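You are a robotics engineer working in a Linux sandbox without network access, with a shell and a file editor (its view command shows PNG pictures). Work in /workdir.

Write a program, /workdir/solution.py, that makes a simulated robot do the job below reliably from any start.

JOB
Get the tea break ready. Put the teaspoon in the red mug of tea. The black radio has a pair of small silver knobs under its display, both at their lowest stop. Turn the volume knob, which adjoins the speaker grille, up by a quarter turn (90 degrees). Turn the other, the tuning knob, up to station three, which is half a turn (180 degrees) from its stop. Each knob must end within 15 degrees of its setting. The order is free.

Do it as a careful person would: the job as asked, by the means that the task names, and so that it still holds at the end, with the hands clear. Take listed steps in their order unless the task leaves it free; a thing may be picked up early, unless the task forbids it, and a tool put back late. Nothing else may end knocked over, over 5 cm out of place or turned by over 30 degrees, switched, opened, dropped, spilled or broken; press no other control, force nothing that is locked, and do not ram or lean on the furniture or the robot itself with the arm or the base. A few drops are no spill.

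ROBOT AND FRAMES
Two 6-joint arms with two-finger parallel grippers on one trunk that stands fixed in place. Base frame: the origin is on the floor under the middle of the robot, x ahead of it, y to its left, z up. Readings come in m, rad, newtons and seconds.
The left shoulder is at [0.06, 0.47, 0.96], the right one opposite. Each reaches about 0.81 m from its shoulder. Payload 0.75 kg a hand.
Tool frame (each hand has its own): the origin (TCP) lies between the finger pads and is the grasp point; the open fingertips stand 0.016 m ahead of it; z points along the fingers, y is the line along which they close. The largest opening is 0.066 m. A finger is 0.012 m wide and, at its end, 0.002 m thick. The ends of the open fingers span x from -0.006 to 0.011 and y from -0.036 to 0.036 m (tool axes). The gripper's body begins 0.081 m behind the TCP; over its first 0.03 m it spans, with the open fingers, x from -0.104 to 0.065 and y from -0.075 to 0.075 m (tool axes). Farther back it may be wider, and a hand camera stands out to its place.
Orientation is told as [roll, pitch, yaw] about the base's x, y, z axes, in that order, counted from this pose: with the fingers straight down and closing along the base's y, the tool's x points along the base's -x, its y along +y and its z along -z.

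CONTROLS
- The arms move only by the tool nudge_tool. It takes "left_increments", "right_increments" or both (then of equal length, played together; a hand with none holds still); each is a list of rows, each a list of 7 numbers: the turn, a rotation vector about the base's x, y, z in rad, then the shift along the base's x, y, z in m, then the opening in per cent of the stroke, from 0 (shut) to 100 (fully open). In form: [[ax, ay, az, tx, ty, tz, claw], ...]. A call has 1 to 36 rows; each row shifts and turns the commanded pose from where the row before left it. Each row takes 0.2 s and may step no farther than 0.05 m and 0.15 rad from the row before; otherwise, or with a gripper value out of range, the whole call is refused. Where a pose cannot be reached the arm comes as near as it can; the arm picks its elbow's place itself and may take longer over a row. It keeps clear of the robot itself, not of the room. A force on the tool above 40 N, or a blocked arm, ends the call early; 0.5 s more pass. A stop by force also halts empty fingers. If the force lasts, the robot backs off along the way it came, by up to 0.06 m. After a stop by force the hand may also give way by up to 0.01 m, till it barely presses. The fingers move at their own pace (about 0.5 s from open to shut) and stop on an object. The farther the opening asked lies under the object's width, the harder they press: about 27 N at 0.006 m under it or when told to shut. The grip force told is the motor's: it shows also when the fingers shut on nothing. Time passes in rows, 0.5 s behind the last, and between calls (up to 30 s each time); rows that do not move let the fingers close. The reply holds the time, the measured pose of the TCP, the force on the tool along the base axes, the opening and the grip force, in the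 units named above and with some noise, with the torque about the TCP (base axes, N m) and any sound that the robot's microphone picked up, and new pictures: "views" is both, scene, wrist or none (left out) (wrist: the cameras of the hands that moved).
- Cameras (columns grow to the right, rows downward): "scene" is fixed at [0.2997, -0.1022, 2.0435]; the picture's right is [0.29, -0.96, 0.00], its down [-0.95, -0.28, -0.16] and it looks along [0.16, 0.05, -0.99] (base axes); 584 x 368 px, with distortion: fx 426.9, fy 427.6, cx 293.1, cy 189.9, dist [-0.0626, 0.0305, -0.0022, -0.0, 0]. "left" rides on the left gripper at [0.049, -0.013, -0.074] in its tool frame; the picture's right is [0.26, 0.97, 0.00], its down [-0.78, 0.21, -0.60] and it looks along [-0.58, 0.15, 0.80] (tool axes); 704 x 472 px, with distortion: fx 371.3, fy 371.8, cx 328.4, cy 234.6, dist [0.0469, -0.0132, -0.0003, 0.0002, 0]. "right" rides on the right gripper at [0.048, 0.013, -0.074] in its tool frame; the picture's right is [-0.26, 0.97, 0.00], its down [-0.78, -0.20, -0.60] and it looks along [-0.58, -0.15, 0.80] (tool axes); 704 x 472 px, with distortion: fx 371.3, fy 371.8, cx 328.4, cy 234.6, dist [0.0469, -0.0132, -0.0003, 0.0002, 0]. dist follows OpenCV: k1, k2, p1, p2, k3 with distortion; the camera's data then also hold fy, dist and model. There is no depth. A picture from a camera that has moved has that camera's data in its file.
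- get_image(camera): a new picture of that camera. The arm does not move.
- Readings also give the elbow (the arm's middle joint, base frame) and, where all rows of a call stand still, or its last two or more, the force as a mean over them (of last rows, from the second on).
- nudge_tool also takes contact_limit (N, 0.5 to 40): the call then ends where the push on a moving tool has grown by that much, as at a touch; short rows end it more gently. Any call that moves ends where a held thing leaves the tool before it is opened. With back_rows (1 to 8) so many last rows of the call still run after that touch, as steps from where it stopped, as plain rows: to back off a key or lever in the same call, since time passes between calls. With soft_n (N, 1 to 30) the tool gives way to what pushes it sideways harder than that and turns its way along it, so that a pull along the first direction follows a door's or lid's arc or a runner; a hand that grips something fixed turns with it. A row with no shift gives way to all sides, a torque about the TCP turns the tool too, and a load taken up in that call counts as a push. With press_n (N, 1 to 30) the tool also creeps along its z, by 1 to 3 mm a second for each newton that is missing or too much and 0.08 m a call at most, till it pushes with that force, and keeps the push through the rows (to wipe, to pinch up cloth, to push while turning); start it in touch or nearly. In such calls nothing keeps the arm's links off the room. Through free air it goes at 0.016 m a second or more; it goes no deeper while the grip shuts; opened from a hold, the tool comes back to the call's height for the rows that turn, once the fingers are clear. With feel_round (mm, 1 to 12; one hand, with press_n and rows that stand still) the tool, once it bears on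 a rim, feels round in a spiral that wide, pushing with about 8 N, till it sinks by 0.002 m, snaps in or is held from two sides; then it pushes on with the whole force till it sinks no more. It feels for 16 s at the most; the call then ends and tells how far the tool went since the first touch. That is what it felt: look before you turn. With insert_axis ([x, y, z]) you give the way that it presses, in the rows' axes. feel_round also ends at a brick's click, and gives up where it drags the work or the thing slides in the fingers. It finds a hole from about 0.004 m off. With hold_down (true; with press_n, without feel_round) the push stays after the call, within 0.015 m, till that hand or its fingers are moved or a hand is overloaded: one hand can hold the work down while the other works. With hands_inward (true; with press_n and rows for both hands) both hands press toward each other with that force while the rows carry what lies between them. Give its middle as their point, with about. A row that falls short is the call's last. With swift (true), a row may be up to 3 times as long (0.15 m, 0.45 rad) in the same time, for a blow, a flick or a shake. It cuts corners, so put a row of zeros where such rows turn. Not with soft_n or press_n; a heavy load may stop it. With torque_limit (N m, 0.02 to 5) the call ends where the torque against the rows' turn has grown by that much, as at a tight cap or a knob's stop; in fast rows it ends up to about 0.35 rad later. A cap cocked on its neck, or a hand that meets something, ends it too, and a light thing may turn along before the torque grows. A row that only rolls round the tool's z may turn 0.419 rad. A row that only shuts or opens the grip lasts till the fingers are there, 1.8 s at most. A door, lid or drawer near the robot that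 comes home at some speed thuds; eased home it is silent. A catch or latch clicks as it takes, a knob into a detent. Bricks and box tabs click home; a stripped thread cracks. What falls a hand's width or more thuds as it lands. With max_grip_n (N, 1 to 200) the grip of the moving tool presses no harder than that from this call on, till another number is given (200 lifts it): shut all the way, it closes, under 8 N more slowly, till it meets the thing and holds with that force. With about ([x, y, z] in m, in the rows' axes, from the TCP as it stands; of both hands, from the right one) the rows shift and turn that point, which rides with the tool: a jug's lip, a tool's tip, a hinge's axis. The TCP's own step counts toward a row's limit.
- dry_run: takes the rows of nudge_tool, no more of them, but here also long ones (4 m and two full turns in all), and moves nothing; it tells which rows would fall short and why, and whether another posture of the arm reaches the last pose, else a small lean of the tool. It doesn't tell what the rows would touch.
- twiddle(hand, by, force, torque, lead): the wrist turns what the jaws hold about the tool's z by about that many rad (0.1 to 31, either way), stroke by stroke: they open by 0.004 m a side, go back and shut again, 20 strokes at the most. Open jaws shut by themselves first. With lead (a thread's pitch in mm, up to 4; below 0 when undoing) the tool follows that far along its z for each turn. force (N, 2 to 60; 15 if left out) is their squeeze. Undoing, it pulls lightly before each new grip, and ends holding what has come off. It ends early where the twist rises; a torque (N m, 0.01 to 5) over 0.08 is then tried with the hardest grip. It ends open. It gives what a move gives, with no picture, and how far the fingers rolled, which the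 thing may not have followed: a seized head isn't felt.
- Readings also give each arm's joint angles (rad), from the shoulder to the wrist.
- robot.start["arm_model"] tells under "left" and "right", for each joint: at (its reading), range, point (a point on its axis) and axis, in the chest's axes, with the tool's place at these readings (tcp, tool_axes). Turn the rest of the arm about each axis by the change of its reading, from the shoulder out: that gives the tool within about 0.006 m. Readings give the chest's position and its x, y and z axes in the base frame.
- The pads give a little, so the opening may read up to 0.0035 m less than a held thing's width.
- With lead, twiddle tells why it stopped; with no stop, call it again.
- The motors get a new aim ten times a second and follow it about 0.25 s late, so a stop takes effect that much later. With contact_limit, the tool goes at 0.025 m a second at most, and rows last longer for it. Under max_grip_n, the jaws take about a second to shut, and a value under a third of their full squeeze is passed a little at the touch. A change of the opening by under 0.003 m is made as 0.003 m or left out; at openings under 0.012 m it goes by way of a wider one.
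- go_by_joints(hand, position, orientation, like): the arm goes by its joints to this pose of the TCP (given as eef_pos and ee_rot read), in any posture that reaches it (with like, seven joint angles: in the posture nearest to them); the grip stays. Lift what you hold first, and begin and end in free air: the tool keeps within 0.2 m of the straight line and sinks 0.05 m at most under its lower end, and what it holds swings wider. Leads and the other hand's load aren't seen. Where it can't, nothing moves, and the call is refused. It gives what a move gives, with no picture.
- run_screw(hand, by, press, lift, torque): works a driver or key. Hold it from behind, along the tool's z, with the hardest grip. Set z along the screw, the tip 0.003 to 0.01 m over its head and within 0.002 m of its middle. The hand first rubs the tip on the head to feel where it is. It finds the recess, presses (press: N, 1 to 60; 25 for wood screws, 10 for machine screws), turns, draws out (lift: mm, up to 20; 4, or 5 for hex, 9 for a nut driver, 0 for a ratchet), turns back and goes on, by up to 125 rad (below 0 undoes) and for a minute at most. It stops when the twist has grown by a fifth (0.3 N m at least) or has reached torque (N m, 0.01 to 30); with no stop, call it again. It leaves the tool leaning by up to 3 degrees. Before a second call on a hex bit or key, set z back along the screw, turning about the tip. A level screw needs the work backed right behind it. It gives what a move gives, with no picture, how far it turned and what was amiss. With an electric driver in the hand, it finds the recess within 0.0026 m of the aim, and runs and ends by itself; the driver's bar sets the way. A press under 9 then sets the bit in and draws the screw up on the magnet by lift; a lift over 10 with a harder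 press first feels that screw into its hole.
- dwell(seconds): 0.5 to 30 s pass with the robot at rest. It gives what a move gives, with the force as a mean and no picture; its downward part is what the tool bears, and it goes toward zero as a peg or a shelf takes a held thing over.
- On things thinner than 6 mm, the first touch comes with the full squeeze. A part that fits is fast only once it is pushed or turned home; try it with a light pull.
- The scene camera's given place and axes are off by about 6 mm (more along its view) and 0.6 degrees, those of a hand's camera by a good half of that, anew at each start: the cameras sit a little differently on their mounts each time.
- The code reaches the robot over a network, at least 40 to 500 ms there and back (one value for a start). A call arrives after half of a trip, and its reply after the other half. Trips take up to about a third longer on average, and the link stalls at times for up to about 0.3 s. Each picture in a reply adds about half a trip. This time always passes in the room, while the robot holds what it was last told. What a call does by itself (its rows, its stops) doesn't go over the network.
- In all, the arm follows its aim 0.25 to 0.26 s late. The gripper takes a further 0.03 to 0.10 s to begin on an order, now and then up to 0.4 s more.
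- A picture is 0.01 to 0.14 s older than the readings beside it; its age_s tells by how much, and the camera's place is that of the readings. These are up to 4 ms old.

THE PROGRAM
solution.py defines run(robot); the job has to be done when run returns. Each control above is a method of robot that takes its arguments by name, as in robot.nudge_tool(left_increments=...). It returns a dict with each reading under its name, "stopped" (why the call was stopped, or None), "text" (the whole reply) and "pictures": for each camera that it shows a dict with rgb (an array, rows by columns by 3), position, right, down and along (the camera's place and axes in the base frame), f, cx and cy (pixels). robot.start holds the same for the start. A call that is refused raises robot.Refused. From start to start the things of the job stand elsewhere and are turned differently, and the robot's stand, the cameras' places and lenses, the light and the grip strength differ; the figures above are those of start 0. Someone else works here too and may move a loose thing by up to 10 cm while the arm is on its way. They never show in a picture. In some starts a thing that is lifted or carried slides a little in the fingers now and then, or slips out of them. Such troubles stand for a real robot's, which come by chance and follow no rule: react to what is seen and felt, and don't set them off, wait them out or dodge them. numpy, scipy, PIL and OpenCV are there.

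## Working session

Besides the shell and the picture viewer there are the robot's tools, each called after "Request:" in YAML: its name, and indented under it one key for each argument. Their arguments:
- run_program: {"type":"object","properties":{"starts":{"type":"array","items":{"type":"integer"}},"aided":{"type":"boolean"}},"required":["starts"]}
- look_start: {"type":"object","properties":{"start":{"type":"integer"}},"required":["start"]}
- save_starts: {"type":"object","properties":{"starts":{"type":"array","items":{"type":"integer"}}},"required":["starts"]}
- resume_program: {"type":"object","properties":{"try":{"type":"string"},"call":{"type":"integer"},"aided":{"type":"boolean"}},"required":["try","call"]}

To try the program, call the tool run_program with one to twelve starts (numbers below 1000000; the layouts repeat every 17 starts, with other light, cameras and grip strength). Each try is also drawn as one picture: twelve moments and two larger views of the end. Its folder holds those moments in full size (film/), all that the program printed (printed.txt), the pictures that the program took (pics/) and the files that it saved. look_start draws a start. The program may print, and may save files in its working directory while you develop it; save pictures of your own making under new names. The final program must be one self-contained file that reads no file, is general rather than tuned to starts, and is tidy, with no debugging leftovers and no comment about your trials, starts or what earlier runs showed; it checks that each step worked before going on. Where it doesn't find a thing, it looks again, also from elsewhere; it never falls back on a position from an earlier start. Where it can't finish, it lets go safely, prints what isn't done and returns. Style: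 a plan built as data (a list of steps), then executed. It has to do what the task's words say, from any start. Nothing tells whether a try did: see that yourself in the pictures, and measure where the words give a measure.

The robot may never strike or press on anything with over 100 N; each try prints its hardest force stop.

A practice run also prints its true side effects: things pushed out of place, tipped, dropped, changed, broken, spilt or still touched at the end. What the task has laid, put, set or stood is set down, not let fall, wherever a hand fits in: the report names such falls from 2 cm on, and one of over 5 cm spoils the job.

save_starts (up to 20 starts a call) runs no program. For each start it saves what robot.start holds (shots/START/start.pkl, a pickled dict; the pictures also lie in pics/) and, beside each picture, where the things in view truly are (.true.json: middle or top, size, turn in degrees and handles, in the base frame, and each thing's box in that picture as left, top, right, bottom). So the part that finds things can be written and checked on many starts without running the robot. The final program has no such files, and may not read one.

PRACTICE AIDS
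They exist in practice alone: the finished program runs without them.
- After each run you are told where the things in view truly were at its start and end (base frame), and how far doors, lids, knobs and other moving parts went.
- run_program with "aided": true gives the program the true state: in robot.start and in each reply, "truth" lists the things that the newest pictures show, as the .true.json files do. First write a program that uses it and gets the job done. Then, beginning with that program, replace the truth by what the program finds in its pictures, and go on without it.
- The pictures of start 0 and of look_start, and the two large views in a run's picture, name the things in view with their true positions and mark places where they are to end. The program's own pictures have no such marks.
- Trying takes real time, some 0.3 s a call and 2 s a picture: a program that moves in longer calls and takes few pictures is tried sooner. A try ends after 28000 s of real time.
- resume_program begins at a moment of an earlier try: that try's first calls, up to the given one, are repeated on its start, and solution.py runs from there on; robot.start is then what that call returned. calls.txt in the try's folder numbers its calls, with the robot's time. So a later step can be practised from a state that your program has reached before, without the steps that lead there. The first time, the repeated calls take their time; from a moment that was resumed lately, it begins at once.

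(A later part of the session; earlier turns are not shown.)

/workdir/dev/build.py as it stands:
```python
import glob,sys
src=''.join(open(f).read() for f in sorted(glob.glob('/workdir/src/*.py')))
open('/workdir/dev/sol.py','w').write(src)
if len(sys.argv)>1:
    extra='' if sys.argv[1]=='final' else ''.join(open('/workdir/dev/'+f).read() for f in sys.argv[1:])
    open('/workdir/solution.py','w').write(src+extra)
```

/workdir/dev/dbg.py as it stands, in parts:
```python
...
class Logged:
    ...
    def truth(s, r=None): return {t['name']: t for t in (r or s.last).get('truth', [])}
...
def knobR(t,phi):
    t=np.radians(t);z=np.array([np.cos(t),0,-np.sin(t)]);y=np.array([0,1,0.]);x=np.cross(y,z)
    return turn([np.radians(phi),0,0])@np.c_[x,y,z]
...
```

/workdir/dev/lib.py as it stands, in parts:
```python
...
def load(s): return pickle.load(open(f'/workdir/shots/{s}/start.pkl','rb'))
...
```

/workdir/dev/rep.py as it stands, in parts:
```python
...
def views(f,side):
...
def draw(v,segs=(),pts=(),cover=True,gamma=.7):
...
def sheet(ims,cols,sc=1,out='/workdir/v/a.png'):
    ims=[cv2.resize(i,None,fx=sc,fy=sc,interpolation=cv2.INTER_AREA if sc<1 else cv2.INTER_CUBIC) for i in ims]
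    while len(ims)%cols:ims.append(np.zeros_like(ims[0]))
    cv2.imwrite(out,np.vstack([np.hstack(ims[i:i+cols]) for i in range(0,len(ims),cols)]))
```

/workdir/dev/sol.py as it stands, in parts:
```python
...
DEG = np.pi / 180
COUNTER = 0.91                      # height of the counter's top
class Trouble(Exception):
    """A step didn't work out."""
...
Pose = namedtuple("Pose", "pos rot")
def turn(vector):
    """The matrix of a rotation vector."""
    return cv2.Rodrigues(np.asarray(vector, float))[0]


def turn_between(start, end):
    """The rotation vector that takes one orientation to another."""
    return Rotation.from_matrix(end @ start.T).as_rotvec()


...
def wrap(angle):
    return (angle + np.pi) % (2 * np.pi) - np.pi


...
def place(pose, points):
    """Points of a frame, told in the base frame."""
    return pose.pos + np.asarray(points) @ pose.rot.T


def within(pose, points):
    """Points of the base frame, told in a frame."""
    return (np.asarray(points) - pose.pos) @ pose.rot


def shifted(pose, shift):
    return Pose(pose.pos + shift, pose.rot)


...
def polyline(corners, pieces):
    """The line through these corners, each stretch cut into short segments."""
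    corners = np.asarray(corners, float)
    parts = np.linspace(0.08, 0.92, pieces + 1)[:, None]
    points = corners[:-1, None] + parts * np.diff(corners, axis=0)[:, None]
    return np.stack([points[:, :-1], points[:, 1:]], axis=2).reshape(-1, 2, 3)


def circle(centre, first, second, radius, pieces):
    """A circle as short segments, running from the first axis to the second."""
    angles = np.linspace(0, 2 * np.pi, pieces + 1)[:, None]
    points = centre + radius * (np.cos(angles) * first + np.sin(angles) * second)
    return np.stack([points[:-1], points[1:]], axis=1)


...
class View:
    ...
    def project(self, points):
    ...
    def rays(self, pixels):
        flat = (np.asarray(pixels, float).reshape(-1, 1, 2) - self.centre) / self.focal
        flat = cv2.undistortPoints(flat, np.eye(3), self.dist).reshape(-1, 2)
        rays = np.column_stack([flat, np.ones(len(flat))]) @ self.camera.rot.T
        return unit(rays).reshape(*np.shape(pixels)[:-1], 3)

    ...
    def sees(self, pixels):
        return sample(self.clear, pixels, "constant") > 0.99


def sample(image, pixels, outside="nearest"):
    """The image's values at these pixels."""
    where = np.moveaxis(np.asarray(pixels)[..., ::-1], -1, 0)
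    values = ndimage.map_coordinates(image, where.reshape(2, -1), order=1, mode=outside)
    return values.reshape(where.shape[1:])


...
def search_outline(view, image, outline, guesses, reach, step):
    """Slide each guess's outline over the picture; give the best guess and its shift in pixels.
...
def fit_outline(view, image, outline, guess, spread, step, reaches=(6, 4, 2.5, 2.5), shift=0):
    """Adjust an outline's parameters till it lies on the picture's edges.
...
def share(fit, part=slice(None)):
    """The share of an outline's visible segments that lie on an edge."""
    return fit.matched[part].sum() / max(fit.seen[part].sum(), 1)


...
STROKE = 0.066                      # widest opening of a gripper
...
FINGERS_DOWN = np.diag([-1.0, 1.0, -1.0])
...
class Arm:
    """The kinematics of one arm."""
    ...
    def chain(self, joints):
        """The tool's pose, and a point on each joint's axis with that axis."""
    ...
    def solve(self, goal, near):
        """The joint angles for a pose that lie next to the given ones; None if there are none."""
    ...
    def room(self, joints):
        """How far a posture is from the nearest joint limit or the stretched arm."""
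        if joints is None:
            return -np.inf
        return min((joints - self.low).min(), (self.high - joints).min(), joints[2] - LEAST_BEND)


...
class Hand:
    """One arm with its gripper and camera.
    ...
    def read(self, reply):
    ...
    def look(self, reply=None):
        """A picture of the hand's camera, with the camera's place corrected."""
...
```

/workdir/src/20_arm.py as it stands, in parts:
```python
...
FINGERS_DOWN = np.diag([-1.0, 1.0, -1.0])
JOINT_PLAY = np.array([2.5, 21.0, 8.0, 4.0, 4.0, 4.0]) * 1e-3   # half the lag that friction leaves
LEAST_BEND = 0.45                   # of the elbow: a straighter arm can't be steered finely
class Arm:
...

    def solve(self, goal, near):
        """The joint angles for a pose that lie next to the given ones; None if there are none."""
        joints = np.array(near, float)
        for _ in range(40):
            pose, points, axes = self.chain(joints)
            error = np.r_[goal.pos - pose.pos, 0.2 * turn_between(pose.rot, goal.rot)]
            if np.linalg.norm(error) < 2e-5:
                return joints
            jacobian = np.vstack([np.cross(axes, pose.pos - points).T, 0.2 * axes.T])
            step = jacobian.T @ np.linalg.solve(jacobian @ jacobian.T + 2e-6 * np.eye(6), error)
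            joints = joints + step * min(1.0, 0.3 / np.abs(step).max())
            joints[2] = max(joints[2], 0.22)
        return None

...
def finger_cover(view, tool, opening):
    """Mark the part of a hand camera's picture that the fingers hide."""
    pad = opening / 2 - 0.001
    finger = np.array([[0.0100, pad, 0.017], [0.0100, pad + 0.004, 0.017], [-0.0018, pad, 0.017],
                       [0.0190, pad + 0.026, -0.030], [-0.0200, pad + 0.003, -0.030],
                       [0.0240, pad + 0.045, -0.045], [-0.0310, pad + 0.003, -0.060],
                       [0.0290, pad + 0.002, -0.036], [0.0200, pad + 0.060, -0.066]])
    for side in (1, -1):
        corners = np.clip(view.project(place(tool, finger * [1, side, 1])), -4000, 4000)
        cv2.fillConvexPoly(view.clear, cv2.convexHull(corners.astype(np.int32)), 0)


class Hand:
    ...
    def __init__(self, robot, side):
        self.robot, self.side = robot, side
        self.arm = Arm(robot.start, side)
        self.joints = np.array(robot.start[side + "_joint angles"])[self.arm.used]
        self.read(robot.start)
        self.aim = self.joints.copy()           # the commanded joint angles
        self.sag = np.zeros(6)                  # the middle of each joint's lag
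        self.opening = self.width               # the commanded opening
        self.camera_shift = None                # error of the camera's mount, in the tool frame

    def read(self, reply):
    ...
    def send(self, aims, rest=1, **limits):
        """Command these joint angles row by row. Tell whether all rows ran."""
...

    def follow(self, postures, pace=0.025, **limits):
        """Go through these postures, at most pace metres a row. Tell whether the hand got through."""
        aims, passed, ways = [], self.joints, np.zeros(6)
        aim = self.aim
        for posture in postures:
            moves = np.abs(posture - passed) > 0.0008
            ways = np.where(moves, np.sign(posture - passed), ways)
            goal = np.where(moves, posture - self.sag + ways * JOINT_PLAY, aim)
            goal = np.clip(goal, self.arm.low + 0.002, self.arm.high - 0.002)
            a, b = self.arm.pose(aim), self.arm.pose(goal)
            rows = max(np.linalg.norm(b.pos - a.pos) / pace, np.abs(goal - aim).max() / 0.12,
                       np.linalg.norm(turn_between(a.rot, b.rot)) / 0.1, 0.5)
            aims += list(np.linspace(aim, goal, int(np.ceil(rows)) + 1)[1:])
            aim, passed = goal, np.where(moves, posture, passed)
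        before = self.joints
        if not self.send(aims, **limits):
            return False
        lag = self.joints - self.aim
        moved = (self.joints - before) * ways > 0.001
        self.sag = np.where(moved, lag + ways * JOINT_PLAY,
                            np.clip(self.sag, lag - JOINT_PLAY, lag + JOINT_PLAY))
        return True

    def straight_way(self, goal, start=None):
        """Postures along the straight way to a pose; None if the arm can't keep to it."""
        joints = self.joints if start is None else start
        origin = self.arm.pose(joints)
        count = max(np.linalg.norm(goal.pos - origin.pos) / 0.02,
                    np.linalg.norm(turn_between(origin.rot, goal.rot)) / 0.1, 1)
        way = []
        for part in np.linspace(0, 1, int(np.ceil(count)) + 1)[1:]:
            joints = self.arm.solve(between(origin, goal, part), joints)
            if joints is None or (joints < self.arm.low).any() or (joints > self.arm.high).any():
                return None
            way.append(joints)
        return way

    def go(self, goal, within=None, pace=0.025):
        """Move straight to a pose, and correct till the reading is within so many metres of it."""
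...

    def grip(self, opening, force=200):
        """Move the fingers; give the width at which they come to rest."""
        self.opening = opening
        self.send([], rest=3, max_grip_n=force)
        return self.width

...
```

```bash
cd /workdir/dev; cat > e9.py <<'E'
from sol import *
import lib
np.set_printoptions(precision=2,suppress=True,linewidth=200)
exec(open('dbg.py').read().split('def knobR')[1].join(['def knobR','']))
seen=set()
for s in range(17):
    st=lib.load(s);T=lib.truth(s);c=np.array(T['site radio volume knob']['centre'])
    if tuple(c) in seen: continue
    seen.add(tuple(c));A=Arm(st,'right')
    if s==0: p,P,Ax=A.chain(A.home);print(within(p,P[5]),Ax[5]@p.rot,within(p,P[4]),A.low,A.high)
    print(s,c)
    for t in(28,):
      for phi in(-10,0,10,20):
        o=[]
        for dy in(0,-.047):
            R=knobR(t,phi);q=A.solve(Pose(c+[-.002,dy,0]-R@[.0015,0,.008],R),[.4,.5,1.2,-.8,.6,.8])
            o.append(None if q is None else q)
        print('  ',t,phi,*o)
E
python3 e9.py
```

```text
[-0.  -0.  -0.1] [0. 0. 1.] [-0.   0.  -0.2] [-3.05 -1.82  0.03 -3.05 -1.83 -3.05] [3.05 1.22 3.11 3.05 2.2  3.05]
0 [ 0.77 -0.2   0.97]
   28 -10 None [ 0.42  0.95  0.7  -0.83  0.64  0.78]
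   28 0 [ 0.47  1.06  0.48 -0.68  0.69  0.79] [ 0.4   0.9   0.78 -0.74  0.53  0.86]
   28 10 [ 0.44  0.99  0.62 -0.62  0.55  0.91] [ 0.37  0.87  0.85 -0.63  0.42  0.92]
   28 20 [ 0.42  0.94  0.73 -0.54  0.42  1.  ] [ 0.34  0.84  0.91 -0.49  0.31  0.93]
1 [ 0.72 -0.15  0.97]
   28 -10 [ 0.61  0.98  0.63 -0.93  0.8   0.92] [ 0.54  0.83  0.92 -1.02  0.67  1.04]
   28 0 [ 0.59  0.92  0.76 -0.89  0.68  1.07] [ 0.52  0.79  1.   -0.98  0.56  1.16]
   28 10 [ 0.56  0.86  0.86 -0.87  0.55  1.22] [ 0.49  0.76  1.07 -0.95  0.44  1.29]
   28 20 [ 0.54  0.83  0.95 -0.87  0.42  1.38] [ 0.46  0.73  1.13 -0.95  0.31  1.44]
4 [ 0.77 -0.25  0.97]
   28 -10 [ 0.42  0.94  0.72 -0.83  0.63  0.78] [ 0.34  0.84  0.9  -0.87  0.51  0.81]
   28 0 [ 0.39  0.9   0.79 -0.74  0.53  0.86] [ 0.31  0.81  0.95 -0.74  0.42  0.85]
   28 10 [ 0.36  0.86  0.86 -0.63  0.42  0.91] [ 0.28  0.79  1.   -0.57  0.32  0.83]
   28 20 [ 0.34  0.84  0.92 -0.49  0.3   0.93] [ 0.26  0.78  1.04 -0.31  0.22  0.73]
6 [ 0.72 -0.25  0.97]
   28 -10 [ 0.46  0.72  1.13 -1.1   0.55  1.11] [ 0.38  0.65  1.26 -1.16  0.45  1.15]
   28 0 [ 0.43  0.69  1.18 -1.04  0.44  1.21] [ 0.35  0.63  1.29 -1.09  0.34  1.23]
   28 10 [ 0.4   0.67  1.23 -1.    0.32  1.32] [ 0.31  0.61  1.33 -1.02  0.23  1.3 ]
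   28 20 [ 0.37  0.65  1.27 -0.99  0.2   1.45] [ 0.28  0.6   1.36 -0.93  0.11  1.36]
10 [ 0.72 -0.2   0.97]
   28 -10 [ 0.54  0.82  0.94 -1.02  0.66  1.04] [ 0.46  0.73  1.12 -1.09  0.55  1.11]
   28 0 [ 0.51  0.78  1.01 -0.98  0.55  1.16] [ 0.43  0.7   1.17 -1.04  0.45  1.21]
   28 10 [ 0.49  0.75  1.08 -0.95  0.43  1.29] [ 0.4   0.67  1.22 -1.    0.33  1.32]
   28 20 [ 0.46  0.72  1.14 -0.95  0.31  1.44] [ 0.37  0.65  1.27 -0.99  0.21  1.46]
11 [ 0.72 -0.3   0.97]
   28 -10 [ 0.37  0.65  1.27 -1.16  0.45  1.15] [ 0.28  0.59  1.36 -1.21  0.35  1.17]
   28 0 [ 0.34  0.62  1.3  -1.09  0.34  1.23] [ 0.25  0.58  1.38 -1.1   0.25  1.21]
   28 10 [ 0.31  0.61  1.34 -1.02  0.22  1.3 ] [ 0.21  0.57  1.41 -0.93  0.14  1.18]
   28 20 [ 0.27  0.6   1.37 -0.93  0.11  1.36] [ 0.18  0.56  1.43 -0.01  0.04  0.41]
12 [ 0.77 -0.3   0.97]
   28 -10 [ 0.34  0.84  0.91 -0.87  0.51  0.81] [ 0.26  0.77  1.03 -0.86  0.41  0.79]
   28 0 [ 0.31  0.81  0.96 -0.73  0.41  0.84] [ 0.23  0.76  1.06 -0.67  0.32  0.75]
   28 10 [ 0.28  0.79  1.   -0.56  0.31  0.82] [ 0.19  0.74  1.09 -0.39  0.24  0.62]
   28 20 [ 0.25  0.77  1.04 -0.29  0.22  0.7 ] [0.16 0.74 1.12 0.08 0.18 0.3 ]
```

```bash
cd /workdir/src; python3 - <<'E'
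s=open('20_arm.py').read()
s=s.replace("JOINT_PLAY = np.array([2.5, 21.0, 8.0, 4.0, 4.0, 4.0]) * 1e-3   # half the lag that friction leaves","JOINT_PLAY = np.array([1.5, 18.0, 4.0, 2.0, 2.5, 2.0]) * 1e-3   # how far friction lets a joint lag")
s=s.replace('''    def solve(self, goal, near):''','''    def steer(self, joints, goal, weight):
        """The error of the tool's pose, and how each joint moves the tool. Turns count by weight."""
        pose, points, axes = self.chain(joints)
        error = np.r_[goal.pos - pose.pos, weight * turn_between(pose.rot, goal.rot)]
        return error, np.vstack([np.cross(axes, pose.pos - points).T, weight * axes.T])

    def solve(self, goal, near):''')
s=s.replace('''            pose, points, axes = self.chain(joints)
            error = np.r_[goal.pos - pose.pos, 0.2 * turn_between(pose.rot, goal.rot)]
            if np.linalg.norm(error) < 2e-5:
                return joints
            jacobian = np.vstack([np.cross(axes, pose.pos - points).T, 0.2 * axes.T])
''','''            error, jacobian = self.steer(joints, goal, 0.2)
            if np.linalg.norm(error) < 2e-5:
                return joints
''')
s=s.replace('''        self.sag = np.zeros(6)                  # the middle of each joint's lag
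''','''        self.sag = np.zeros(6)                  # the middle of each joint's lag
        self.play = JOINT_PLAY.copy()           # how far the lag reaches to either side
        self.ways = np.zeros(6)                 # the way each joint last moved
''')
a=s.index("    def follow(");b=s.index("    def straight_way(")
s=s[:a]+'''    def follow(self, postures, pace=0.025, **limits):
        """Go through these postures, at most pace metres a row. Tell whether the hand got through."""
        aims, aim, passed, ways = [], self.aim, self.joints, np.zeros(6)
        for posture in postures:
            moves = np.abs(posture - passed) > 0.0006
            ways = np.where(moves, np.sign(posture - passed), ways)
            goal = np.where(moves, posture - self.sag + ways * self.play, aim)
            goal = np.clip(goal, self.arm.low + 0.002, self.arm.high - 0.002)
            a, b = self.arm.pose(aim), self.arm.pose(goal)
            rows = max(np.linalg.norm(b.pos - a.pos) / pace, np.abs(goal - aim).max() / 0.12,
                       np.linalg.norm(turn_between(a.rot, b.rot)) / 0.1, 0.5)
            aims += list(np.linspace(aim, goal, int(np.ceil(rows)) + 1)[1:])
            aim, passed = goal, np.where(moves, posture, passed)
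        before = self.joints
        if not self.send(aims, **limits):
            return False
        moved = (self.joints - before) * ways > 0.0004
        if np.abs(passed - before).max() < 0.05:
            short = (passed - self.joints) * ways * (ways * self.ways < 0)
            self.play = np.clip(self.play + 0.4 * short, 0.6 * JOINT_PLAY, JOINT_PLAY + 0.006)
        lag = self.joints - self.aim
        stuck = (ways != 0) & ~moved
        self.sag = np.where(moved, lag + ways * self.play, np.clip(self.sag, lag - self.play, lag + self.play))
        self.sag -= stuck * ways * 0.08 * self.play
        self.ways = np.where(moved, ways, self.ways)
        return True

'''+s[b:]
a=s.index("    def go(");b=s.index("    def grip(")
s=s[:a]+'''    def go(self, goal, pace=0.025):
        """Move straight to a pose."""
        way = self.straight_way(goal)
        if way is None:
            raise Trouble(f"the {self.side} arm can't reach a pose that it needs")
        if not self.follow(way, pace):
            raise Trouble(f"the {self.side} arm was stopped on its way")

    def settle(self, goal, tolerance=0.001):
        """Correct what a move left over. The shoulder, being the coarsest joint, is spared."""
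        for _ in range(8):
            error, jacobian = self.arm.steer(self.joints, goal, 0.012)
            if np.linalg.norm(error[:3]) < tolerance and np.linalg.norm(error[3:]) < 0.012 * 2.5 * DEG:
                return
            for free in (np.arange(6) != 1, np.full(6, True)):
                damped = np.vstack([jacobian * free, 0.003 * np.eye(6)])
                step = np.linalg.lstsq(damped, np.r_[error, np.zeros(6)], rcond=None)[0]
                if np.linalg.norm(error - jacobian @ step) < 0.012 * 2 * DEG:
                    break
            if not self.follow([self.joints + step], 0.01, rest=2):
                raise Trouble(f"the {self.side} arm was stopped on its way")

    def roll(self, angle, **limits):
        """Turn the wrist's last joint alone. Tell whether it got through."""
        return self.follow([self.joints + angle * (np.arange(6) == 5)], **limits)

'''+s[b:]
a=s.index("    finger = np.array([[0.0100");b=s.index("    for side in (1, -1):")
s=s[:a]+'''    finger = np.array([[0.0100, pad, 0.017], [0.0100, pad + 0.004, 0.017], [-0.0018, pad, 0.017],
                       [0.0190, pad + 0.026, -0.030], [-0.0200, pad + 0.003, -0.030],
                       [0.0240, pad + 0.045, -0.045], [-0.0330, pad + 0.002, -0.060],
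                       [0.0290, pad + 0.002, -0.036], [0.0200, pad + 0.060, -0.066]])
'''+s[b:]
open('20_arm.py','w').write(s)
E
cat > 40_radio_eye.py <<'E'


# ---------------------------------------------------------------- seeing the radio

# The radio's frame: its origin lies between the knobs' faces, x points into the radio, z up.
KNOB_PLACES = {"volume": np.array([0.0, 0.0235, 0.0]), "tuning": np.array([0.0, -0.0235, 0.0])}
KNOB_RADIUS = 0.013
KNOB_HEIGHT = COUNTER + 0.056
DISPLAY = np.array([0.014, 0.0, 0.059])
GRILLE = np.array([[0.014, 0.0561, -0.0276], [0.014, 0.1884, -0.0276], [0.014, 0.1884, 0.0818],
                   [0.014, 0.0561, 0.0818], [0.014, 0.0561, -0.0276]])
RADIO_FRONT = np.vstack([circle(KNOB_PLACES["volume"], Y, Z, KNOB_RADIUS, 40),
                         circle(KNOB_PLACES["tuning"], Y, Z, KNOB_RADIUS, 40), polyline(GRILLE, 16)])
RADIO_PARTS = {"volume": slice(40), "tuning": slice(40, 80), "grille": slice(80, None)}


def find_displays(view):
    """Pixels at which amber light shows within something dark, the clearest first."""
    red, green, blue = np.moveaxis(cv2.GaussianBlur(view.rgb, (0, 0), 1.5), 2, 0)
    amber = np.clip(np.minimum(red, 1.4 * green) - 1.6 * blue - 10, 0, 40) * view.clear
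    glow = cv2.GaussianBlur(amber, (0, 0), 9)
    dark = ((view.grey < 85) & (amber == 0)).astype(np.float32)
    ring = np.zeros((121, 121), np.float32)
    cv2.circle(ring, (60, 60), 48, 1, 12)
    score = glow * cv2.filter2D(dark, -1, ring / ring.sum()) ** 3
    peaks = np.argwhere((score == ndimage.maximum_filter(score, 61)) & (score > 0.5))
    return [peak[::-1].astype(float) for peak in sorted(peaks, key=lambda p: -score[tuple(p)])[:3]]


def fit_radio(view, guesses, reach, spread, needed):
    """The radio's pose next to one of the guesses; None unless the needed parts show there.

    reach is how many pixels the guesses may be off, spread how far the pose may be changed.
    """
    near, shift = search_outline(view, view.grey, lambda pose: place(pose, RADIO_FRONT), guesses, reach, 25)

    def pose_of(change):
        return Pose(near.pos + near.rot @ change[:3], turn(change[3:]) @ near.rot)

    fit = fit_outline(view, view.grey, lambda change: place(pose_of(change), RADIO_FRONT), np.zeros(6),
                      np.array(spread), 10, (7, 5, 3, 2.5, 2.5), shift)
    if all(share(fit, RADIO_PARTS[part]) > 0.6 and fit.matched[RADIO_PARTS[part]].sum() >= 14
           for part in needed):
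        return pose_of(fit.value)
    return None


def find_radio(view):
    """The radio's pose, looked for all over the picture; or None."""
    for pixel in find_displays(view):
        ray = view.rays(pixel)
        guesses = []
        for distance in 0.13 * 1.06 ** np.arange(25):
            spot = view.camera.pos + distance * ray
            if abs(spot[2] - KNOB_HEIGHT - DISPLAY[2]) < 0.015 + 0.12 * distance:
                for roll, yaw in ((0, 0), (-0.07, 0), (0.07, 0), (0, -0.3), (0, 0.3)):
                    rot = turn([roll, 0, yaw])
                    guesses.append(Pose(spot - rot @ DISPLAY, rot))
        radio = guesses and fit_radio(view, guesses, 14, [0.03] * 3 + [0.1] * 3, RADIO_PARTS)
        if radio:
            return radio
    return None


def read_pointer(view, radio, knob):
    """How far a knob's pointer stands from straight up, clockwise; None if it doesn't show."""
    angles = np.arange(360)[:, None, None] * DEG
    outward, across = np.cos(angles) * Z - np.sin(angles) * Y, np.sin(angles) * Z + np.cos(angles) * Y
    line = KNOB_PLACES[knob] + np.linspace(0.45, 0.85, 9)[:, None] * KNOB_RADIUS * outward
    pixels = [view.project(place(radio, line + offset * across)) for offset in (-0.0019, 0, 0.0019)]
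    ridges = []
    for channel in np.moveaxis(cv2.GaussianBlur(view.rgb, (0, 0), 0.9), 2, 0):
        left, middle, right = (sample(channel, spots) for spots in pixels)
        bump = np.abs(middle - (left + right) / 2) - np.abs(left - right) / 4
        ridges.append(np.median(bump * view.sees(pixels[1]), axis=1))
    ridge = ndimage.gaussian_filter1d(np.mean(ridges, axis=0), 2, mode="wrap")
    best = ridge.argmax()
    rival = np.roll(ridge, -best)[35:-35].max()
    print('   ridge %.1f rival %.1f' % (ridge[best], rival))
    return wrap(best * DEG - 135 * DEG) + 135 * DEG if ridge[best] > max(2 * rival, 2.5) else None
E
cd ../dev; python3 build.py; cat > t_radio.py <<'E'
from rep import *
import time
ims=[]
for s in(0,6,14):
    for v in views(f'../runs/009_start{s}/log.pkl','right'):
        t=time.time();d=sol.find_displays(v);r=sol.find_radio(v)
        if r is not None:
            a=[sol.read_pointer(v,r,k) for k in sol.KNOB_PLACES]
            print(s,v.i,r.pos*1000,np.degrees(sol.turn_between(np.eye(3),r.rot)),[x and round(x/sol.DEG) for x in a],round(time.time()-t,1))
        else: print(s,v.i,len(d),None);ims.append(draw(v,[],d))
if ims:sheet(ims,3,.66)
E
python3 t_radio.py | paste - - - | cut -c1-170
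```

```text
0 0 1 None	0 2 0 None	   ridge 28.5 rival 2.9
   ridge 31.5 rival 1.3	0 6 [ 768.4 -215.2  983.2] [-2.1 -3.  -0. ] [4, 5] 0.3	   ridge 52.7 rival 3.9
   ridge 55.8 rival 3.2	0 9 [ 766.3 -228.5  968.9] [-4.  -2.6 -0.9] [-6, -4] 0.3	   ridge 58.4 rival 1.9
   ridge 47.4 rival 1.1	0 16 [ 768.5 -223.3  976.8] [-2.9 -2.7 -0.8] [-1, 1] 0.3	   ridge 63.6 rival 1.1
   ridge 27.1 rival 2.1	0 24 [ 766.5 -218.   979.8] [-2.6 -3.7 -0.5] [1, 5] 0.4	   ridge 54.5 rival 1.0
   ridge 33.6 rival 1.7	0 31 [ 763.2 -215.   975.7] [-2.8 -3.5  0.8] [-1, 2] 0.4	0 35 2 None
   ridge 88.7 rival 2.6	   ridge 64.6 rival 1.7	0 43 [ 762.9 -215.2  974.6] [-3.  -3.8  1. ] [-4, np.float64(0.0)] 0.4
0 51 2 None	0 59 2 None	   ridge 15.2 rival 1.3
   ridge 9.7 rival 1.0	6 0 [ 702.5 -250.7  933.8] [-0.7  5.1  4.4] [3, 4] 0.2	   ridge 26.0 rival 1.8
   ridge 18.6 rival 1.4	6 2 [ 698.9 -284.9  933.7] [-2.4  5.2  0.5] [2, 2] 0.2	   ridge 39.4 rival 1.3
   ridge 23.6 rival 0.5	6 10 [ 709.6 -288.4  945.2] [-1.6  4.1  0.3] [4, 6] 0.3	   ridge 50.5 rival 1.1
   ridge 55.7 rival 0.8	6 18 [ 709.8 -267.5  959. ] [0.6 1.5 2.9] [-6, -3] 0.3	   ridge 47.8 rival 0.8
   ridge 27.5 rival 0.6	6 26 [ 708.3 -285.7  943.3] [-1.1  5.8  0.9] [11, 15] 0.4	   ridge 53.8 rival 0.6
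   ridge 23.2 rival 0.5	6 33 [ 708.8 -277.7  950.4] [-0.7  3.6  1.6] [np.float64(0.0), 2] 0.3	6 37 1 None
   ridge 68.6 rival 0.4	   ridge 38.4 rival 0.8	6 40 [ 716.9 -285.7  951.9] [-1.3  2.2  0.7] [np.float64(0.0), 4] 0.4
   ridge 70.5 rival 0.6	   ridge 45.9 rival 0.5	6 48 [ 715.8 -294.2  951.7] [-1.9  2.7 -0.7] [np.float64(0.0), 5] 0.4
   ridge 77.0 rival 1.8	   ridge 57.5 rival 1.1	6 56 [ 718.2 -285.9  951.5] [-0.3  1.6  2.6] [-4, np.float64(0.0)] 0.4
   ridge 54.8 rival 0.8	   ridge 1.1 rival 0.3	6 60 [ 718.7 -296.7  954.6] [-1.5  0.7  0.7] [1, None] 0.4
   ridge 45.2 rival 0.7	   ridge 29.9 rival 0.7	6 64 [ 722.2 -303.1  958.4] [-2.8  0.7 -2.8] [3, 9] 0.4
   ridge 18.9 rival 1.9	   ridge 10.5 rival 0.8	14 0 [ 753.  -256.   987.3] [1.5 0.7 7. ] [-3, -6] 0.1
14 2 1 None	   ridge 30.2 rival 1.4	   ridge 26.1 rival 0.8
14 7 [ 768.6 -234.6  970.2] [-4.1 -1.2 -1.7] [4, 4] 0.4	   ridge 55.2 rival 2.4	   ridge 63.7 rival 1.2
14 11 [ 760.8 -228.1  946.4] [-4.4  1.2  0.5] [-7, -4] 0.3	   ridge 44.4 rival 0.7	   ridge 47.1 rival 1.1
14 19 [ 766.5 -234.   959.1] [-4.3  0.5 -0.9] [-1, 1] 0.3	   ridge 67.6 rival 0.6	   ridge 32.8 rival 1.2
14 24 [ 769.6 -230.7  966.5] [-4.1 -0.7 -1.4] [1, 5] 0.4	   ridge 65.0 rival 0.6	   ridge 46.5 rival 1.4
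14 27 [ 765.4 -222.3  955.5] [-4.1  0.6  0.5] [-1, 3] 0.4	   ridge 72.7 rival 2.2	   ridge 26.3 rival 1.1
14 35 [ 769.  -225.9  963.7] [-4.  -1.2 -0.4] [-1, 3] 0.4	   ridge 90.1 rival 1.9	   ridge 60.0 rival 0.8
14 38 [ 764.9 -221.4  953. ] [-4.   0.5  0.8] [-4, np.float64(0.0)] 0.4	   ridge 67.8 rival 0.9	   ridge 27.8 rival 1.2
14 41 [ 766.5 -220.1  959.1] [-4.  -0.1  0.2] [1, 6] 0.4	   ridge 79.7 rival 0.8	   ridge 26.5 rival 1.3
14 47 [ 768.9 -220.6  963.7] [-3.9 -1.5 -0.1] [1, 6] 0.4		
```

View /workdir/v/a.png

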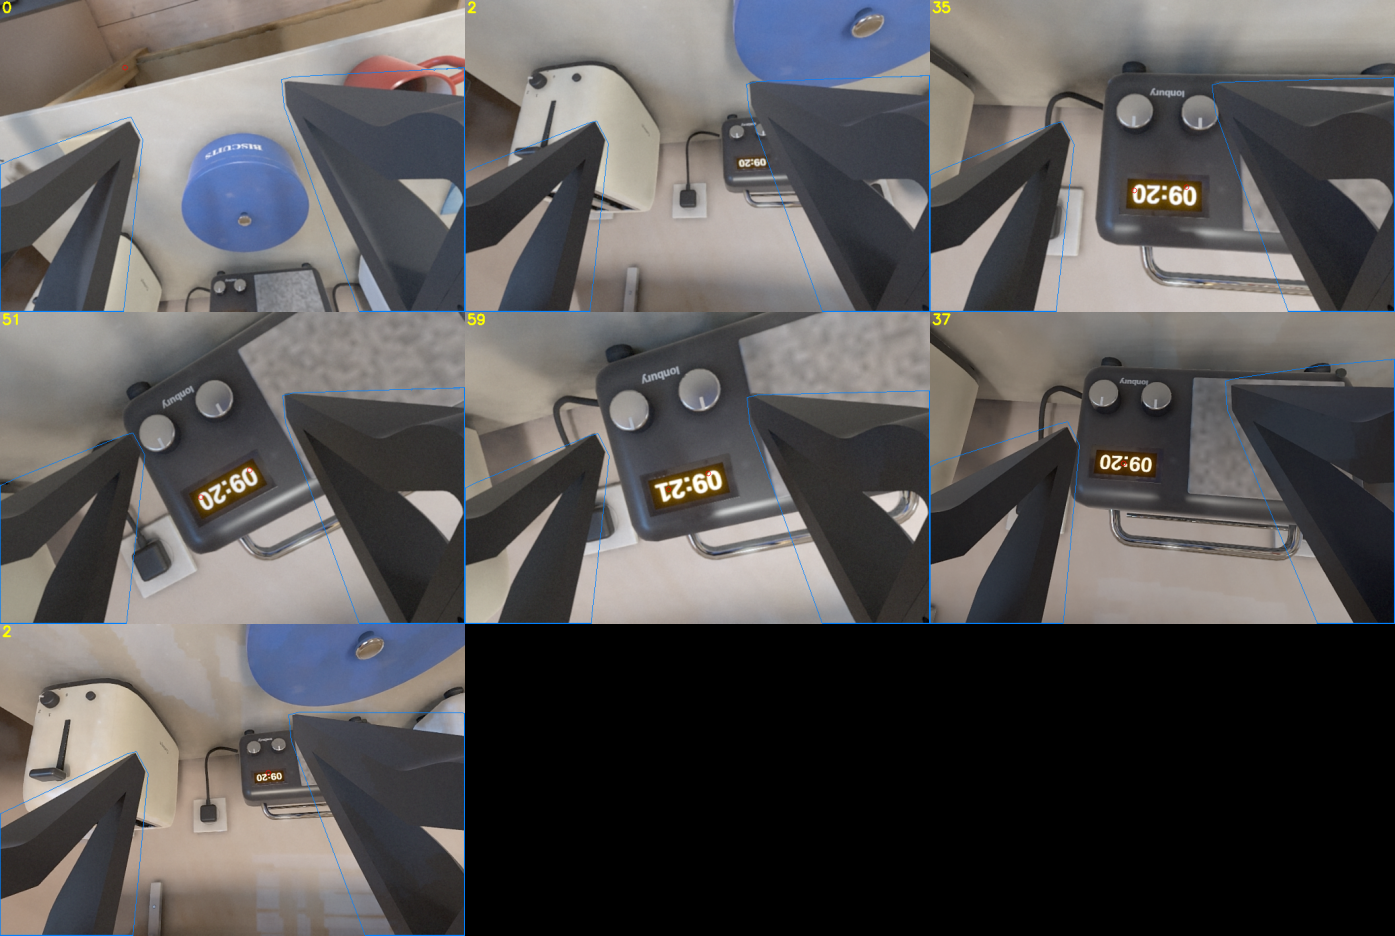

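```bash
cd /workdir/dev; sed -i '/ridge %.1f/d' ../src/40_radio_eye.py; python3 build.py; cat > e10.py <<'E'
from rep import *
D=[]
for s in(0,6,14):
    for v in views(f'../runs/009_start{s}/log.pkl','right'):
        r=sol.find_radio(v)
        if r is not None and v.i>0:D.append((v,r))
for off in(0,-.0008,-.0012,-.0016,-.002,-.0024):
    a=np.array([sol.read_pointer(v,sol.shifted(r,r.rot@[off,0,0]),k) or 0 for v,r in D for k in sol.KNOB_PLACES])/sol.DEG
    print(off,a.mean().round(2),a.std().round(2),abs(a).max())
E
python3 e10.py
```

```text
0 1.4 4.2 15.000000000000009
-0.0008 1.32 2.85 11.000000000000002
-0.0012 1.26 2.17 8.00000000000001
-0.0016 1.26 1.57 6.000000000000008
-0.002 1.22 1.12 4.000000000000005
-0.0024 1.16 0.88 2.9999999999999916
```

```bash
cd /workdir/dev; sed -i 's/for off in(.*):/for off in(-.0024,-.0028,-.0032,-.0036):/' e10.py; python3 e10.py; python3 - <<'E'
from rep import *
V=[v for v in views('../runs/009_start6/log.pkl','right') if v.i in(26,64)]+[v for v in views('../runs/009_start14/log.pkl','right') if v.i in(11,47)]
ims=[]
for v in V:
    r=sol.find_radio(v);c=v.project(r.pos).astype(int);w=int(np.linalg.norm(v.project(sol.place(r,[0,.045,0]))-c))
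    im=draw(v,cover=False,gamma=.5);ims.append(cv2.resize(im[max(c[1]-w//2,0):c[1]+w*2//3,c[0]-w:c[0]+w],(660,385),interpolation=cv2.INTER_CUBIC))
sheet(ims,2)
import json,lib
print({k:v for k,v in lib.truth(0).items() if 'radio' in k})
E
```

```text
-0.0024 1.16 0.88 2.9999999999999916
-0.0028 0.64 3.39 22.000000000000004
-0.0032 0.58 3.62 22.999999999999993
-0.0036 0.76 2.41 9.0
{'site radio volume knob': {'name': 'site radio volume knob', 'centre': [0.771, -0.202, 0.966], 'handles': [[0.769, -0.202, 0.966]], 'moves': 'turns', 'axis': [1.0, 0.0, 0.0], 'pivot': [0.779, -0.202, 0.966], 'now': 0.0, 'shut_open': [0.0, 270.0], 'box': [375, 88, 385, 97]}, 'site radio tuning knob': {'name': 'site radio tuning knob', 'centre': [0.771, -0.249, 0.966], 'handles': [[0.769, -0.249, 0.966]], 'moves': 'turns', 'axis': [1.0, 0.0, 0.0], 'pivot': [0.779, -0.249, 0.966], 'now': 0.0, 'shut_open': [0.0, 270.0], 'box': [391, 93, 403, 102]}}
```

View /workdir/v/a.png

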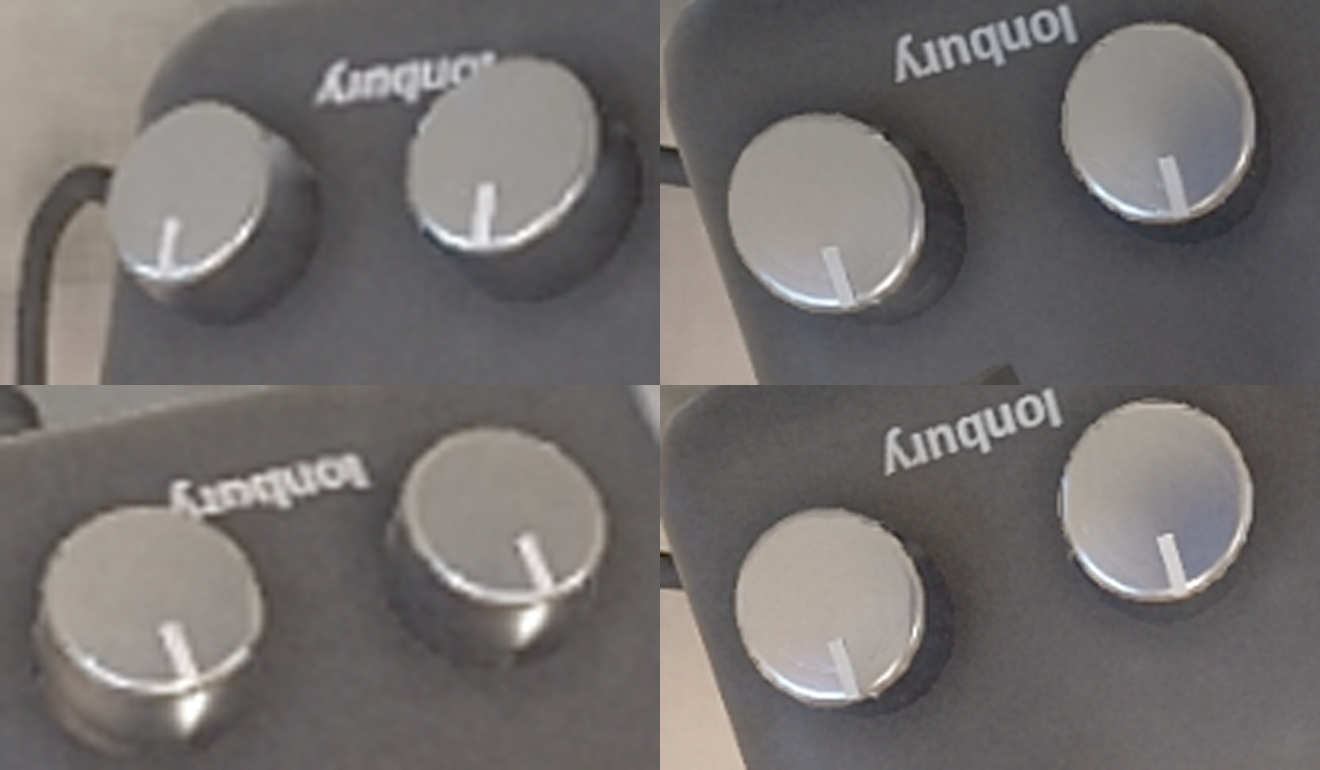

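```bash
cd /workdir/src; python3 - <<'E'
s=open('40_radio_eye.py').read()
s=s.replace("its origin lies between the knobs' faces","its origin lies between the knobs' rims")
s=s.replace("KNOB_HEIGHT = COUNTER + 0.056\n","KNOB_HEIGHT = COUNTER + 0.056\nPOINTER_HEIGHT = 0.0024             # over the knob's rim\n")
s=s.replace("line = KNOB_PLACES[knob] + np.linspace(0.45, 0.85, 9)[:, None] * KNOB_RADIUS * outward","line = KNOB_PLACES[knob] - POINTER_HEIGHT * X + np.linspace(0.0055, 0.0105, 9)[:, None] * outward")
open('40_radio_eye.py','w').write(s)
E
cat > 50_radio.py <<'E'


# ---------------------------------------------------------------- working the radio

KNOB_TILT = 28 * DEG                # the hand comes from above, to clear the counter and what is on it
KNOB_IN_HAND = np.array([0.0015, 0.0, 0.008])
KNOB_GRIP_DEPTH = 0.0025
KNOB_OPENING = 0.035
KNOB_STROKE = 48 * DEG              # of the wrist's roll
KNOB_POSTURE = np.array([0.4, 0.6, 1.1, -0.7, 0.6, 0.8])


def facing(tilt, swing=0.0, yaw=0.0):
    """The tool pointing along x and tilted down, its camera underneath; swung round x, then round z."""
    return turn(Z * yaw) @ turn(X * swing) @ turn(Y * (tilt - np.pi / 2)) @ FINGERS_DOWN


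class Radio:
    """Finds the radio and sets its knobs, with one hand."""

    def __init__(self, hand):
        self.hand = hand
        self.pose = None

    def at(self, point, rot):
        """A tool pose told in the radio's frame."""
        return Pose(place(self.pose, point), self.pose.rot @ rot)

    def hold(self, knob, swing):
        """The tool's pose for holding a knob."""
        rot = facing(KNOB_TILT, swing)
        return self.at(KNOB_PLACES[knob] + KNOB_GRIP_DEPTH * X - rot @ KNOB_IN_HAND, rot)

    def best_swing(self, knob):
        """The side from which the arm comes at a knob with both elbow and wrist well bent."""
        def ease(swing):
            joints = self.hand.arm.solve(self.hold(knob, swing), KNOB_POSTURE)
            return -1 if joints is None else min(joints[2] - 0.35, joints[4], 0.42) - 0.05 * abs(swing - 0.1)
        return max(np.arange(-10, 21, 5) * DEG, key=ease)

    def find(self):
        """Look over the back of the counter till the radio shows, then see it from near by."""
        hand = self.hand
        hand.grip(STROKE)
        for yaw, tilt in ((15, 48), (35, 48), (-5, 48), (25, 62), (5, 62), (50, 50), (-25, 50)):
            hand.swing_to(Pose(np.array([0.44, -0.29, COUNTER + 0.25]), facing(tilt * DEG, 0, yaw * DEG)))
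            self.pose = find_radio(hand.look())
            if self.pose is not None and self.sight():
                return
        raise Trouble("the radio wasn't found")

    def sight(self):
        """Measure the radio's pose from where its whole front is in view."""
        for side, yaw in ((0.0, 18), (-0.01, 10), (0.02, 22)):
            self.hand.go(self.at([-0.125, side - 0.02, 0.085], facing(42 * DEG, 5 * DEG, yaw * DEG)))
            view = self.hand.look()
            seen = fit_radio(view, [self.pose], 60, [0.03] * 3 + [0.1] * 3, RADIO_PARTS) or find_radio(view)
            if seen:
                self.pose = seen
                return True
        return False

    def over(self, swing):
        """Bring the hand to its waiting place over the knobs."""
        self.hand.go(self.at([-0.04, 0.0, 0.075], facing(36 * DEG, swing)))

    def read_knobs(self, swing):
        """Look at both knobs from close by; give their angles."""
        for side, height in ((0.0, 0.03), (0.006, 0.04), (-0.006, 0.035)):
            spot = self.at([-0.026, side, height], facing(32 * DEG, swing))
            self.hand.go(spot, 0.015)
            self.hand.grip(STROKE)
            view = self.hand.look()
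            seen = fit_radio(view, [self.pose], 50, [0.02] * 3 + [0.05, 0.002, 0.002], KNOB_PLACES)
            if seen:
                self.pose = seen
                angles = {knob: read_pointer(view, seen, knob) for knob in KNOB_PLACES}
                if None not in angles.values():
                    return angles
        raise Trouble("the knobs couldn't be made out")

    def watch(self, knob):
        """With the fingers round a knob: see where it is, and give its angle."""
        view = self.hand.look()
        seen = fit_radio(view, [self.pose], 24, [0.0003, 0.005, 0.005, 1e-4, 1e-4, 1e-4], [knob])
        angle = seen and read_pointer(view, seen, knob)
        if angle is None:
            raise Trouble(f"the {knob} knob was lost from sight")
        print('   watch', knob, 'moved', within(self.pose, seen.pos) * 1000, 'angle', round(angle / DEG), 'in hand', within(self.hand.pose, place(seen, KNOB_PLACES[knob] + KNOB_GRIP_DEPTH * X)) * 1000)
        self.pose = seen
        return angle

    def stroke(self, knob, swing, angle):
        """Turn a knob by about this angle, with one roll of the wrist."""
        hand = self.hand
        roll = np.clip(angle / np.cos(KNOB_TILT), -KNOB_STROKE, KNOB_STROKE)
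        hold = self.hold(knob, swing)
        begin = Pose(hold.pos, hold.rot @ turn(-Z * roll / 2))
        hand.roll(turn_between(hand.pose.rot, begin.rot) @ hand.pose.rot[:, 2])
        hand.settle(begin, 0.0012)
        width = hand.grip(0, 12)
        print('   grip', round(width * 1000, 1), 'roll', round(roll / DEG), 'off', (hand.pose.pos - begin.pos) * 1000, hand.force)
        if abs(width - 2 * KNOB_RADIUS) < 0.005:
            hand.roll(roll)
            print('   rolled', round(hand.width * 1000, 1), (hand.pose.pos - begin.pos) * 1000, hand.force)
        hand.grip(KNOB_OPENING)

    def set_knob(self, knob, setting):
        hand = self.hand
        swing = self.best_swing(knob)
        self.over(swing)
        print(knob, swing / DEG, self.read_knobs(swing))
        hold = self.hold(knob, swing)
        before = shifted(hold, -0.018 * hold.rot[:, 2])
        hand.opening = KNOB_OPENING
        hand.go(before, 0.012)
        hand.settle(before, 0.0015)
        self.watch(knob)
        hold = self.hold(knob, swing)
        hand.go(shifted(hold, -0.004 * hold.rot[:, 2]), 0.006)
        hand.settle(hold)
        for _ in range(10):
            missing = setting - self.watch(knob)
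            if abs(missing) < 4 * DEG:
                break
            self.stroke(knob, swing, missing)
        hold = self.hold(knob, swing)
        hand.roll(turn_between(hand.pose.rot, hold.rot) @ hand.pose.rot[:, 2])
        hand.go(shifted(hold, -0.02 * hold.rot[:, 2]), 0.008)
        print(knob, self.read_knobs(swing))
        self.over(swing)
E
python3 - <<'E'
s=open('/workdir/src/20_arm.py').read()
s=s.replace('''    def settle(self''','''    def swing_to(self, goal):
        """Move to a pose by the joints' shortest way."""
        joints = self.arm.solve(goal, self.joints)
        if self.arm.room(joints) < 0:
            raise Trouble(f"the {self.side} arm can't reach a pose that it needs")
        if not self.follow([joints]):
            raise Trouble(f"the {self.side} arm was stopped on its way")

    def settle(self''')
open('/workdir/src/20_arm.py','w').write(s)
E
cd ../dev; cat > x5.py <<'E'
@logged
def run(robot):
    H=Hand(robot,'right');H.look(robot.start)
    R=Radio(H);R.find();print('found',R.pose.pos,len(robot.log))
    R.set_knob('volume',90*DEG);print(len(robot.log),H.play*1000)
    R.set_knob('tuning',180*DEG);print(len(robot.log),H.play*1000,robot.last['time'])
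E
python3 build.py dbg.py x5.py; python3 -c "
from sol import *
exec(open('dbg.py').read().split('def knobR')[1].join(['def knobR','']))
print(facing(28*DEG,10*DEG)-knobR(28,10))"
```

```text
[[-5.55111512e-17  0.00000000e+00 -1.11022302e-16]
 [-2.77555756e-17  0.00000000e+00  1.38777878e-17]
 [ 1.11022302e-16  0.00000000e+00 -5.55111512e-17]]
```

Request:
run_program:
  starts: [0]
  aided: true

```text
start 0: the program ran to its end; ended at 67 s after 49 calls; force stops 0; side effects: radio is still touched; picture: runs/010_start0/film.png
truly, at the start (base frame, m): teaspoon middle [0.545, 0.14, 0.917], turned 120.0 degrees; red mug middle [0.368, 0.077, 0.958], turned 111.0 degrees; site radio volume knob middle [0.771, -0.202, 0.966], turned to 0.0 degrees (shut 0.0, open 270.0); site radio tuning knob middle [0.771, -0.249, 0.966], turned to 0.0 degrees (shut 0.0, open 270.0); blue mug middle [0.438, 0.586, 0.958], turned -130.0 degrees; lid middle [0.51, -0.15, 0.998], turned -90.0 degrees; yellow mug middle [0.456, 0.303, 0.958], turned -70.0 degrees; biscuit tin middle [0.51, -0.15, 0.952], turned -90.0 degrees; milk mug middle [0.59, 0.581, 0.965], turned -90.0 degrees; bread slice middle [0.41, -0.39, 0.917]; kettle switch middle [0.633, 0.513, 0.948], turned to 0.0 degrees (shut 0.0, open 14.0); kettle lid middle [0.731, 0.565, 1.125], turned to -0.0 degrees (shut 0.0, open 82.0)
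truly, at the end (base frame, m): teaspoon middle [0.545, 0.14, 0.917], turned 120.0 degrees; red mug middle [0.368, 0.077, 0.958], turned 111.0 degrees; site radio volume knob middle [0.774, -0.203, 0.967], turned to 71.3 degrees (shut 0.0, open 270.0); site radio tuning knob middle [0.775, -0.25, 0.967], turned to 0.0 degrees (shut 0.0, open 270.0); site radio middle [0.825, -0.151, 1.006], turned -89.0 degrees; site radio cord middle [0.875, -0.349, 0.95]; site radio plug middle [0.918, -0.37, 1.06], turned -90.0 degrees; lid middle [0.51, -0.15, 0.998], turned -90.0 degrees; biscuit tin middle [0.51, -0.15, 0.952], turned -90.0 degrees; fan heater cord middle [0.89, 0.045, 0.949]; toaster middle [0.722, -0.5, 1.005], turned -90.0 degrees; blue mug middle [0.438, 0.586, 0.958], turned -130.0 degrees; toaster lever middle [0.691, -0.5, 1.036], slid to -0.0 (shut 0.0, open 0.076); yellow mug middle [0.456, 0.303, 0.958], turned -70.0 degrees; fan heater heat dial middle [0.79, 0.105, 1.144], turned to 0.0 degrees (shut 0.0, open 120.0); toaster browning dial middle [0.582, -0.53, 0.948], turned to 100.0 degrees (shut 0.0, open 250.0)
truly, parts that move: site radio volume knob turns from 0 (shut) to 270 (open) degrees: 0 at the start, 0 to 71.3 on the way, 71.3 at the end; site radio tuning knob turns from 0 (shut) to 270 (open) degrees: 0 at the start, 0 to 0 on the way, 0 at the end; kettle switch turns from 0 (shut) to 14 (open) degrees: 0 at the start, 0 to 0 on the way, 0 at the end; kettle lid turns from 0 (shut) to 82 (open) degrees: -0 at the start, -0 to -0 on the way, -0 at the end; toaster browning dial turns from 0 (shut) to 250 (open) degrees: 100 at the start, 100 to 100 on the way, 100 at the end; toaster lever slides from 0 (shut) to 76 (open) mm: -0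 at the start, -0 to -0 on the way, -0 at the end; toaster cancel button slides from 0 (shut) to 2 (open) mm: -0 at the start, -0 to -0 on the way, -0 at the end; fan heater heat dial turns from 0 (shut) to 120 (open) degrees: 0 at the start, 0 to 0 on the way, 0 at the end
found [ 0.765 -0.219  0.975] 18
volume 20.0 {'volume': np.float64(0.05235987755982974), 'tuning': np.float64(0.06981317007977328)}
   watch volume moved [-0.414  4.78   0.221] angle 3 in hand [ 2.727  3.753 26.177]
   watch volume moved [-0.379 -2.782  1.554] angle 3 in hand [-0.664 -1.858  6.226]
   grip 26.2 roll 48 off [-0.039 -1.587 -3.646] [-0.6 -0.3  3.7]
   rolled 23.2 [-3.339  6.313 -5.946] [-6.  -3.2  0.9]
   watch volume moved [ 0.506 -0.105  0.691] angle 28 in hand [-6.449  2.442  7.261]
   grip 28.0 roll 48 off [ 0.796 -1.829  0.429] [15.  12.   0.9]
   rolled 28.9 [-0.504  1.371  1.229] [14.9 11.8 -0.3]
Traceback (most recent call last):
  File "solution.py", line 666, in run
    try: fn(r)
         ~~^^^
  File "solution.py", line 685, in run
    R.set_knob('volume',90*DEG);print(len(robot.log),H.play*1000)
    ~~~~~~~~~~^^^^^^^^^^^^^^^^^
  File "solution.py", line 636, in set_knob
    missing = setting - self.watch(knob)
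                        ~~~~~~~~~~^^^^^^
  File "solution.py", line 601, in watch
    raise Trouble(f"the {knob} knob was lost from sight")
<run_path>.Trouble: the volume knob was lost from sight
```

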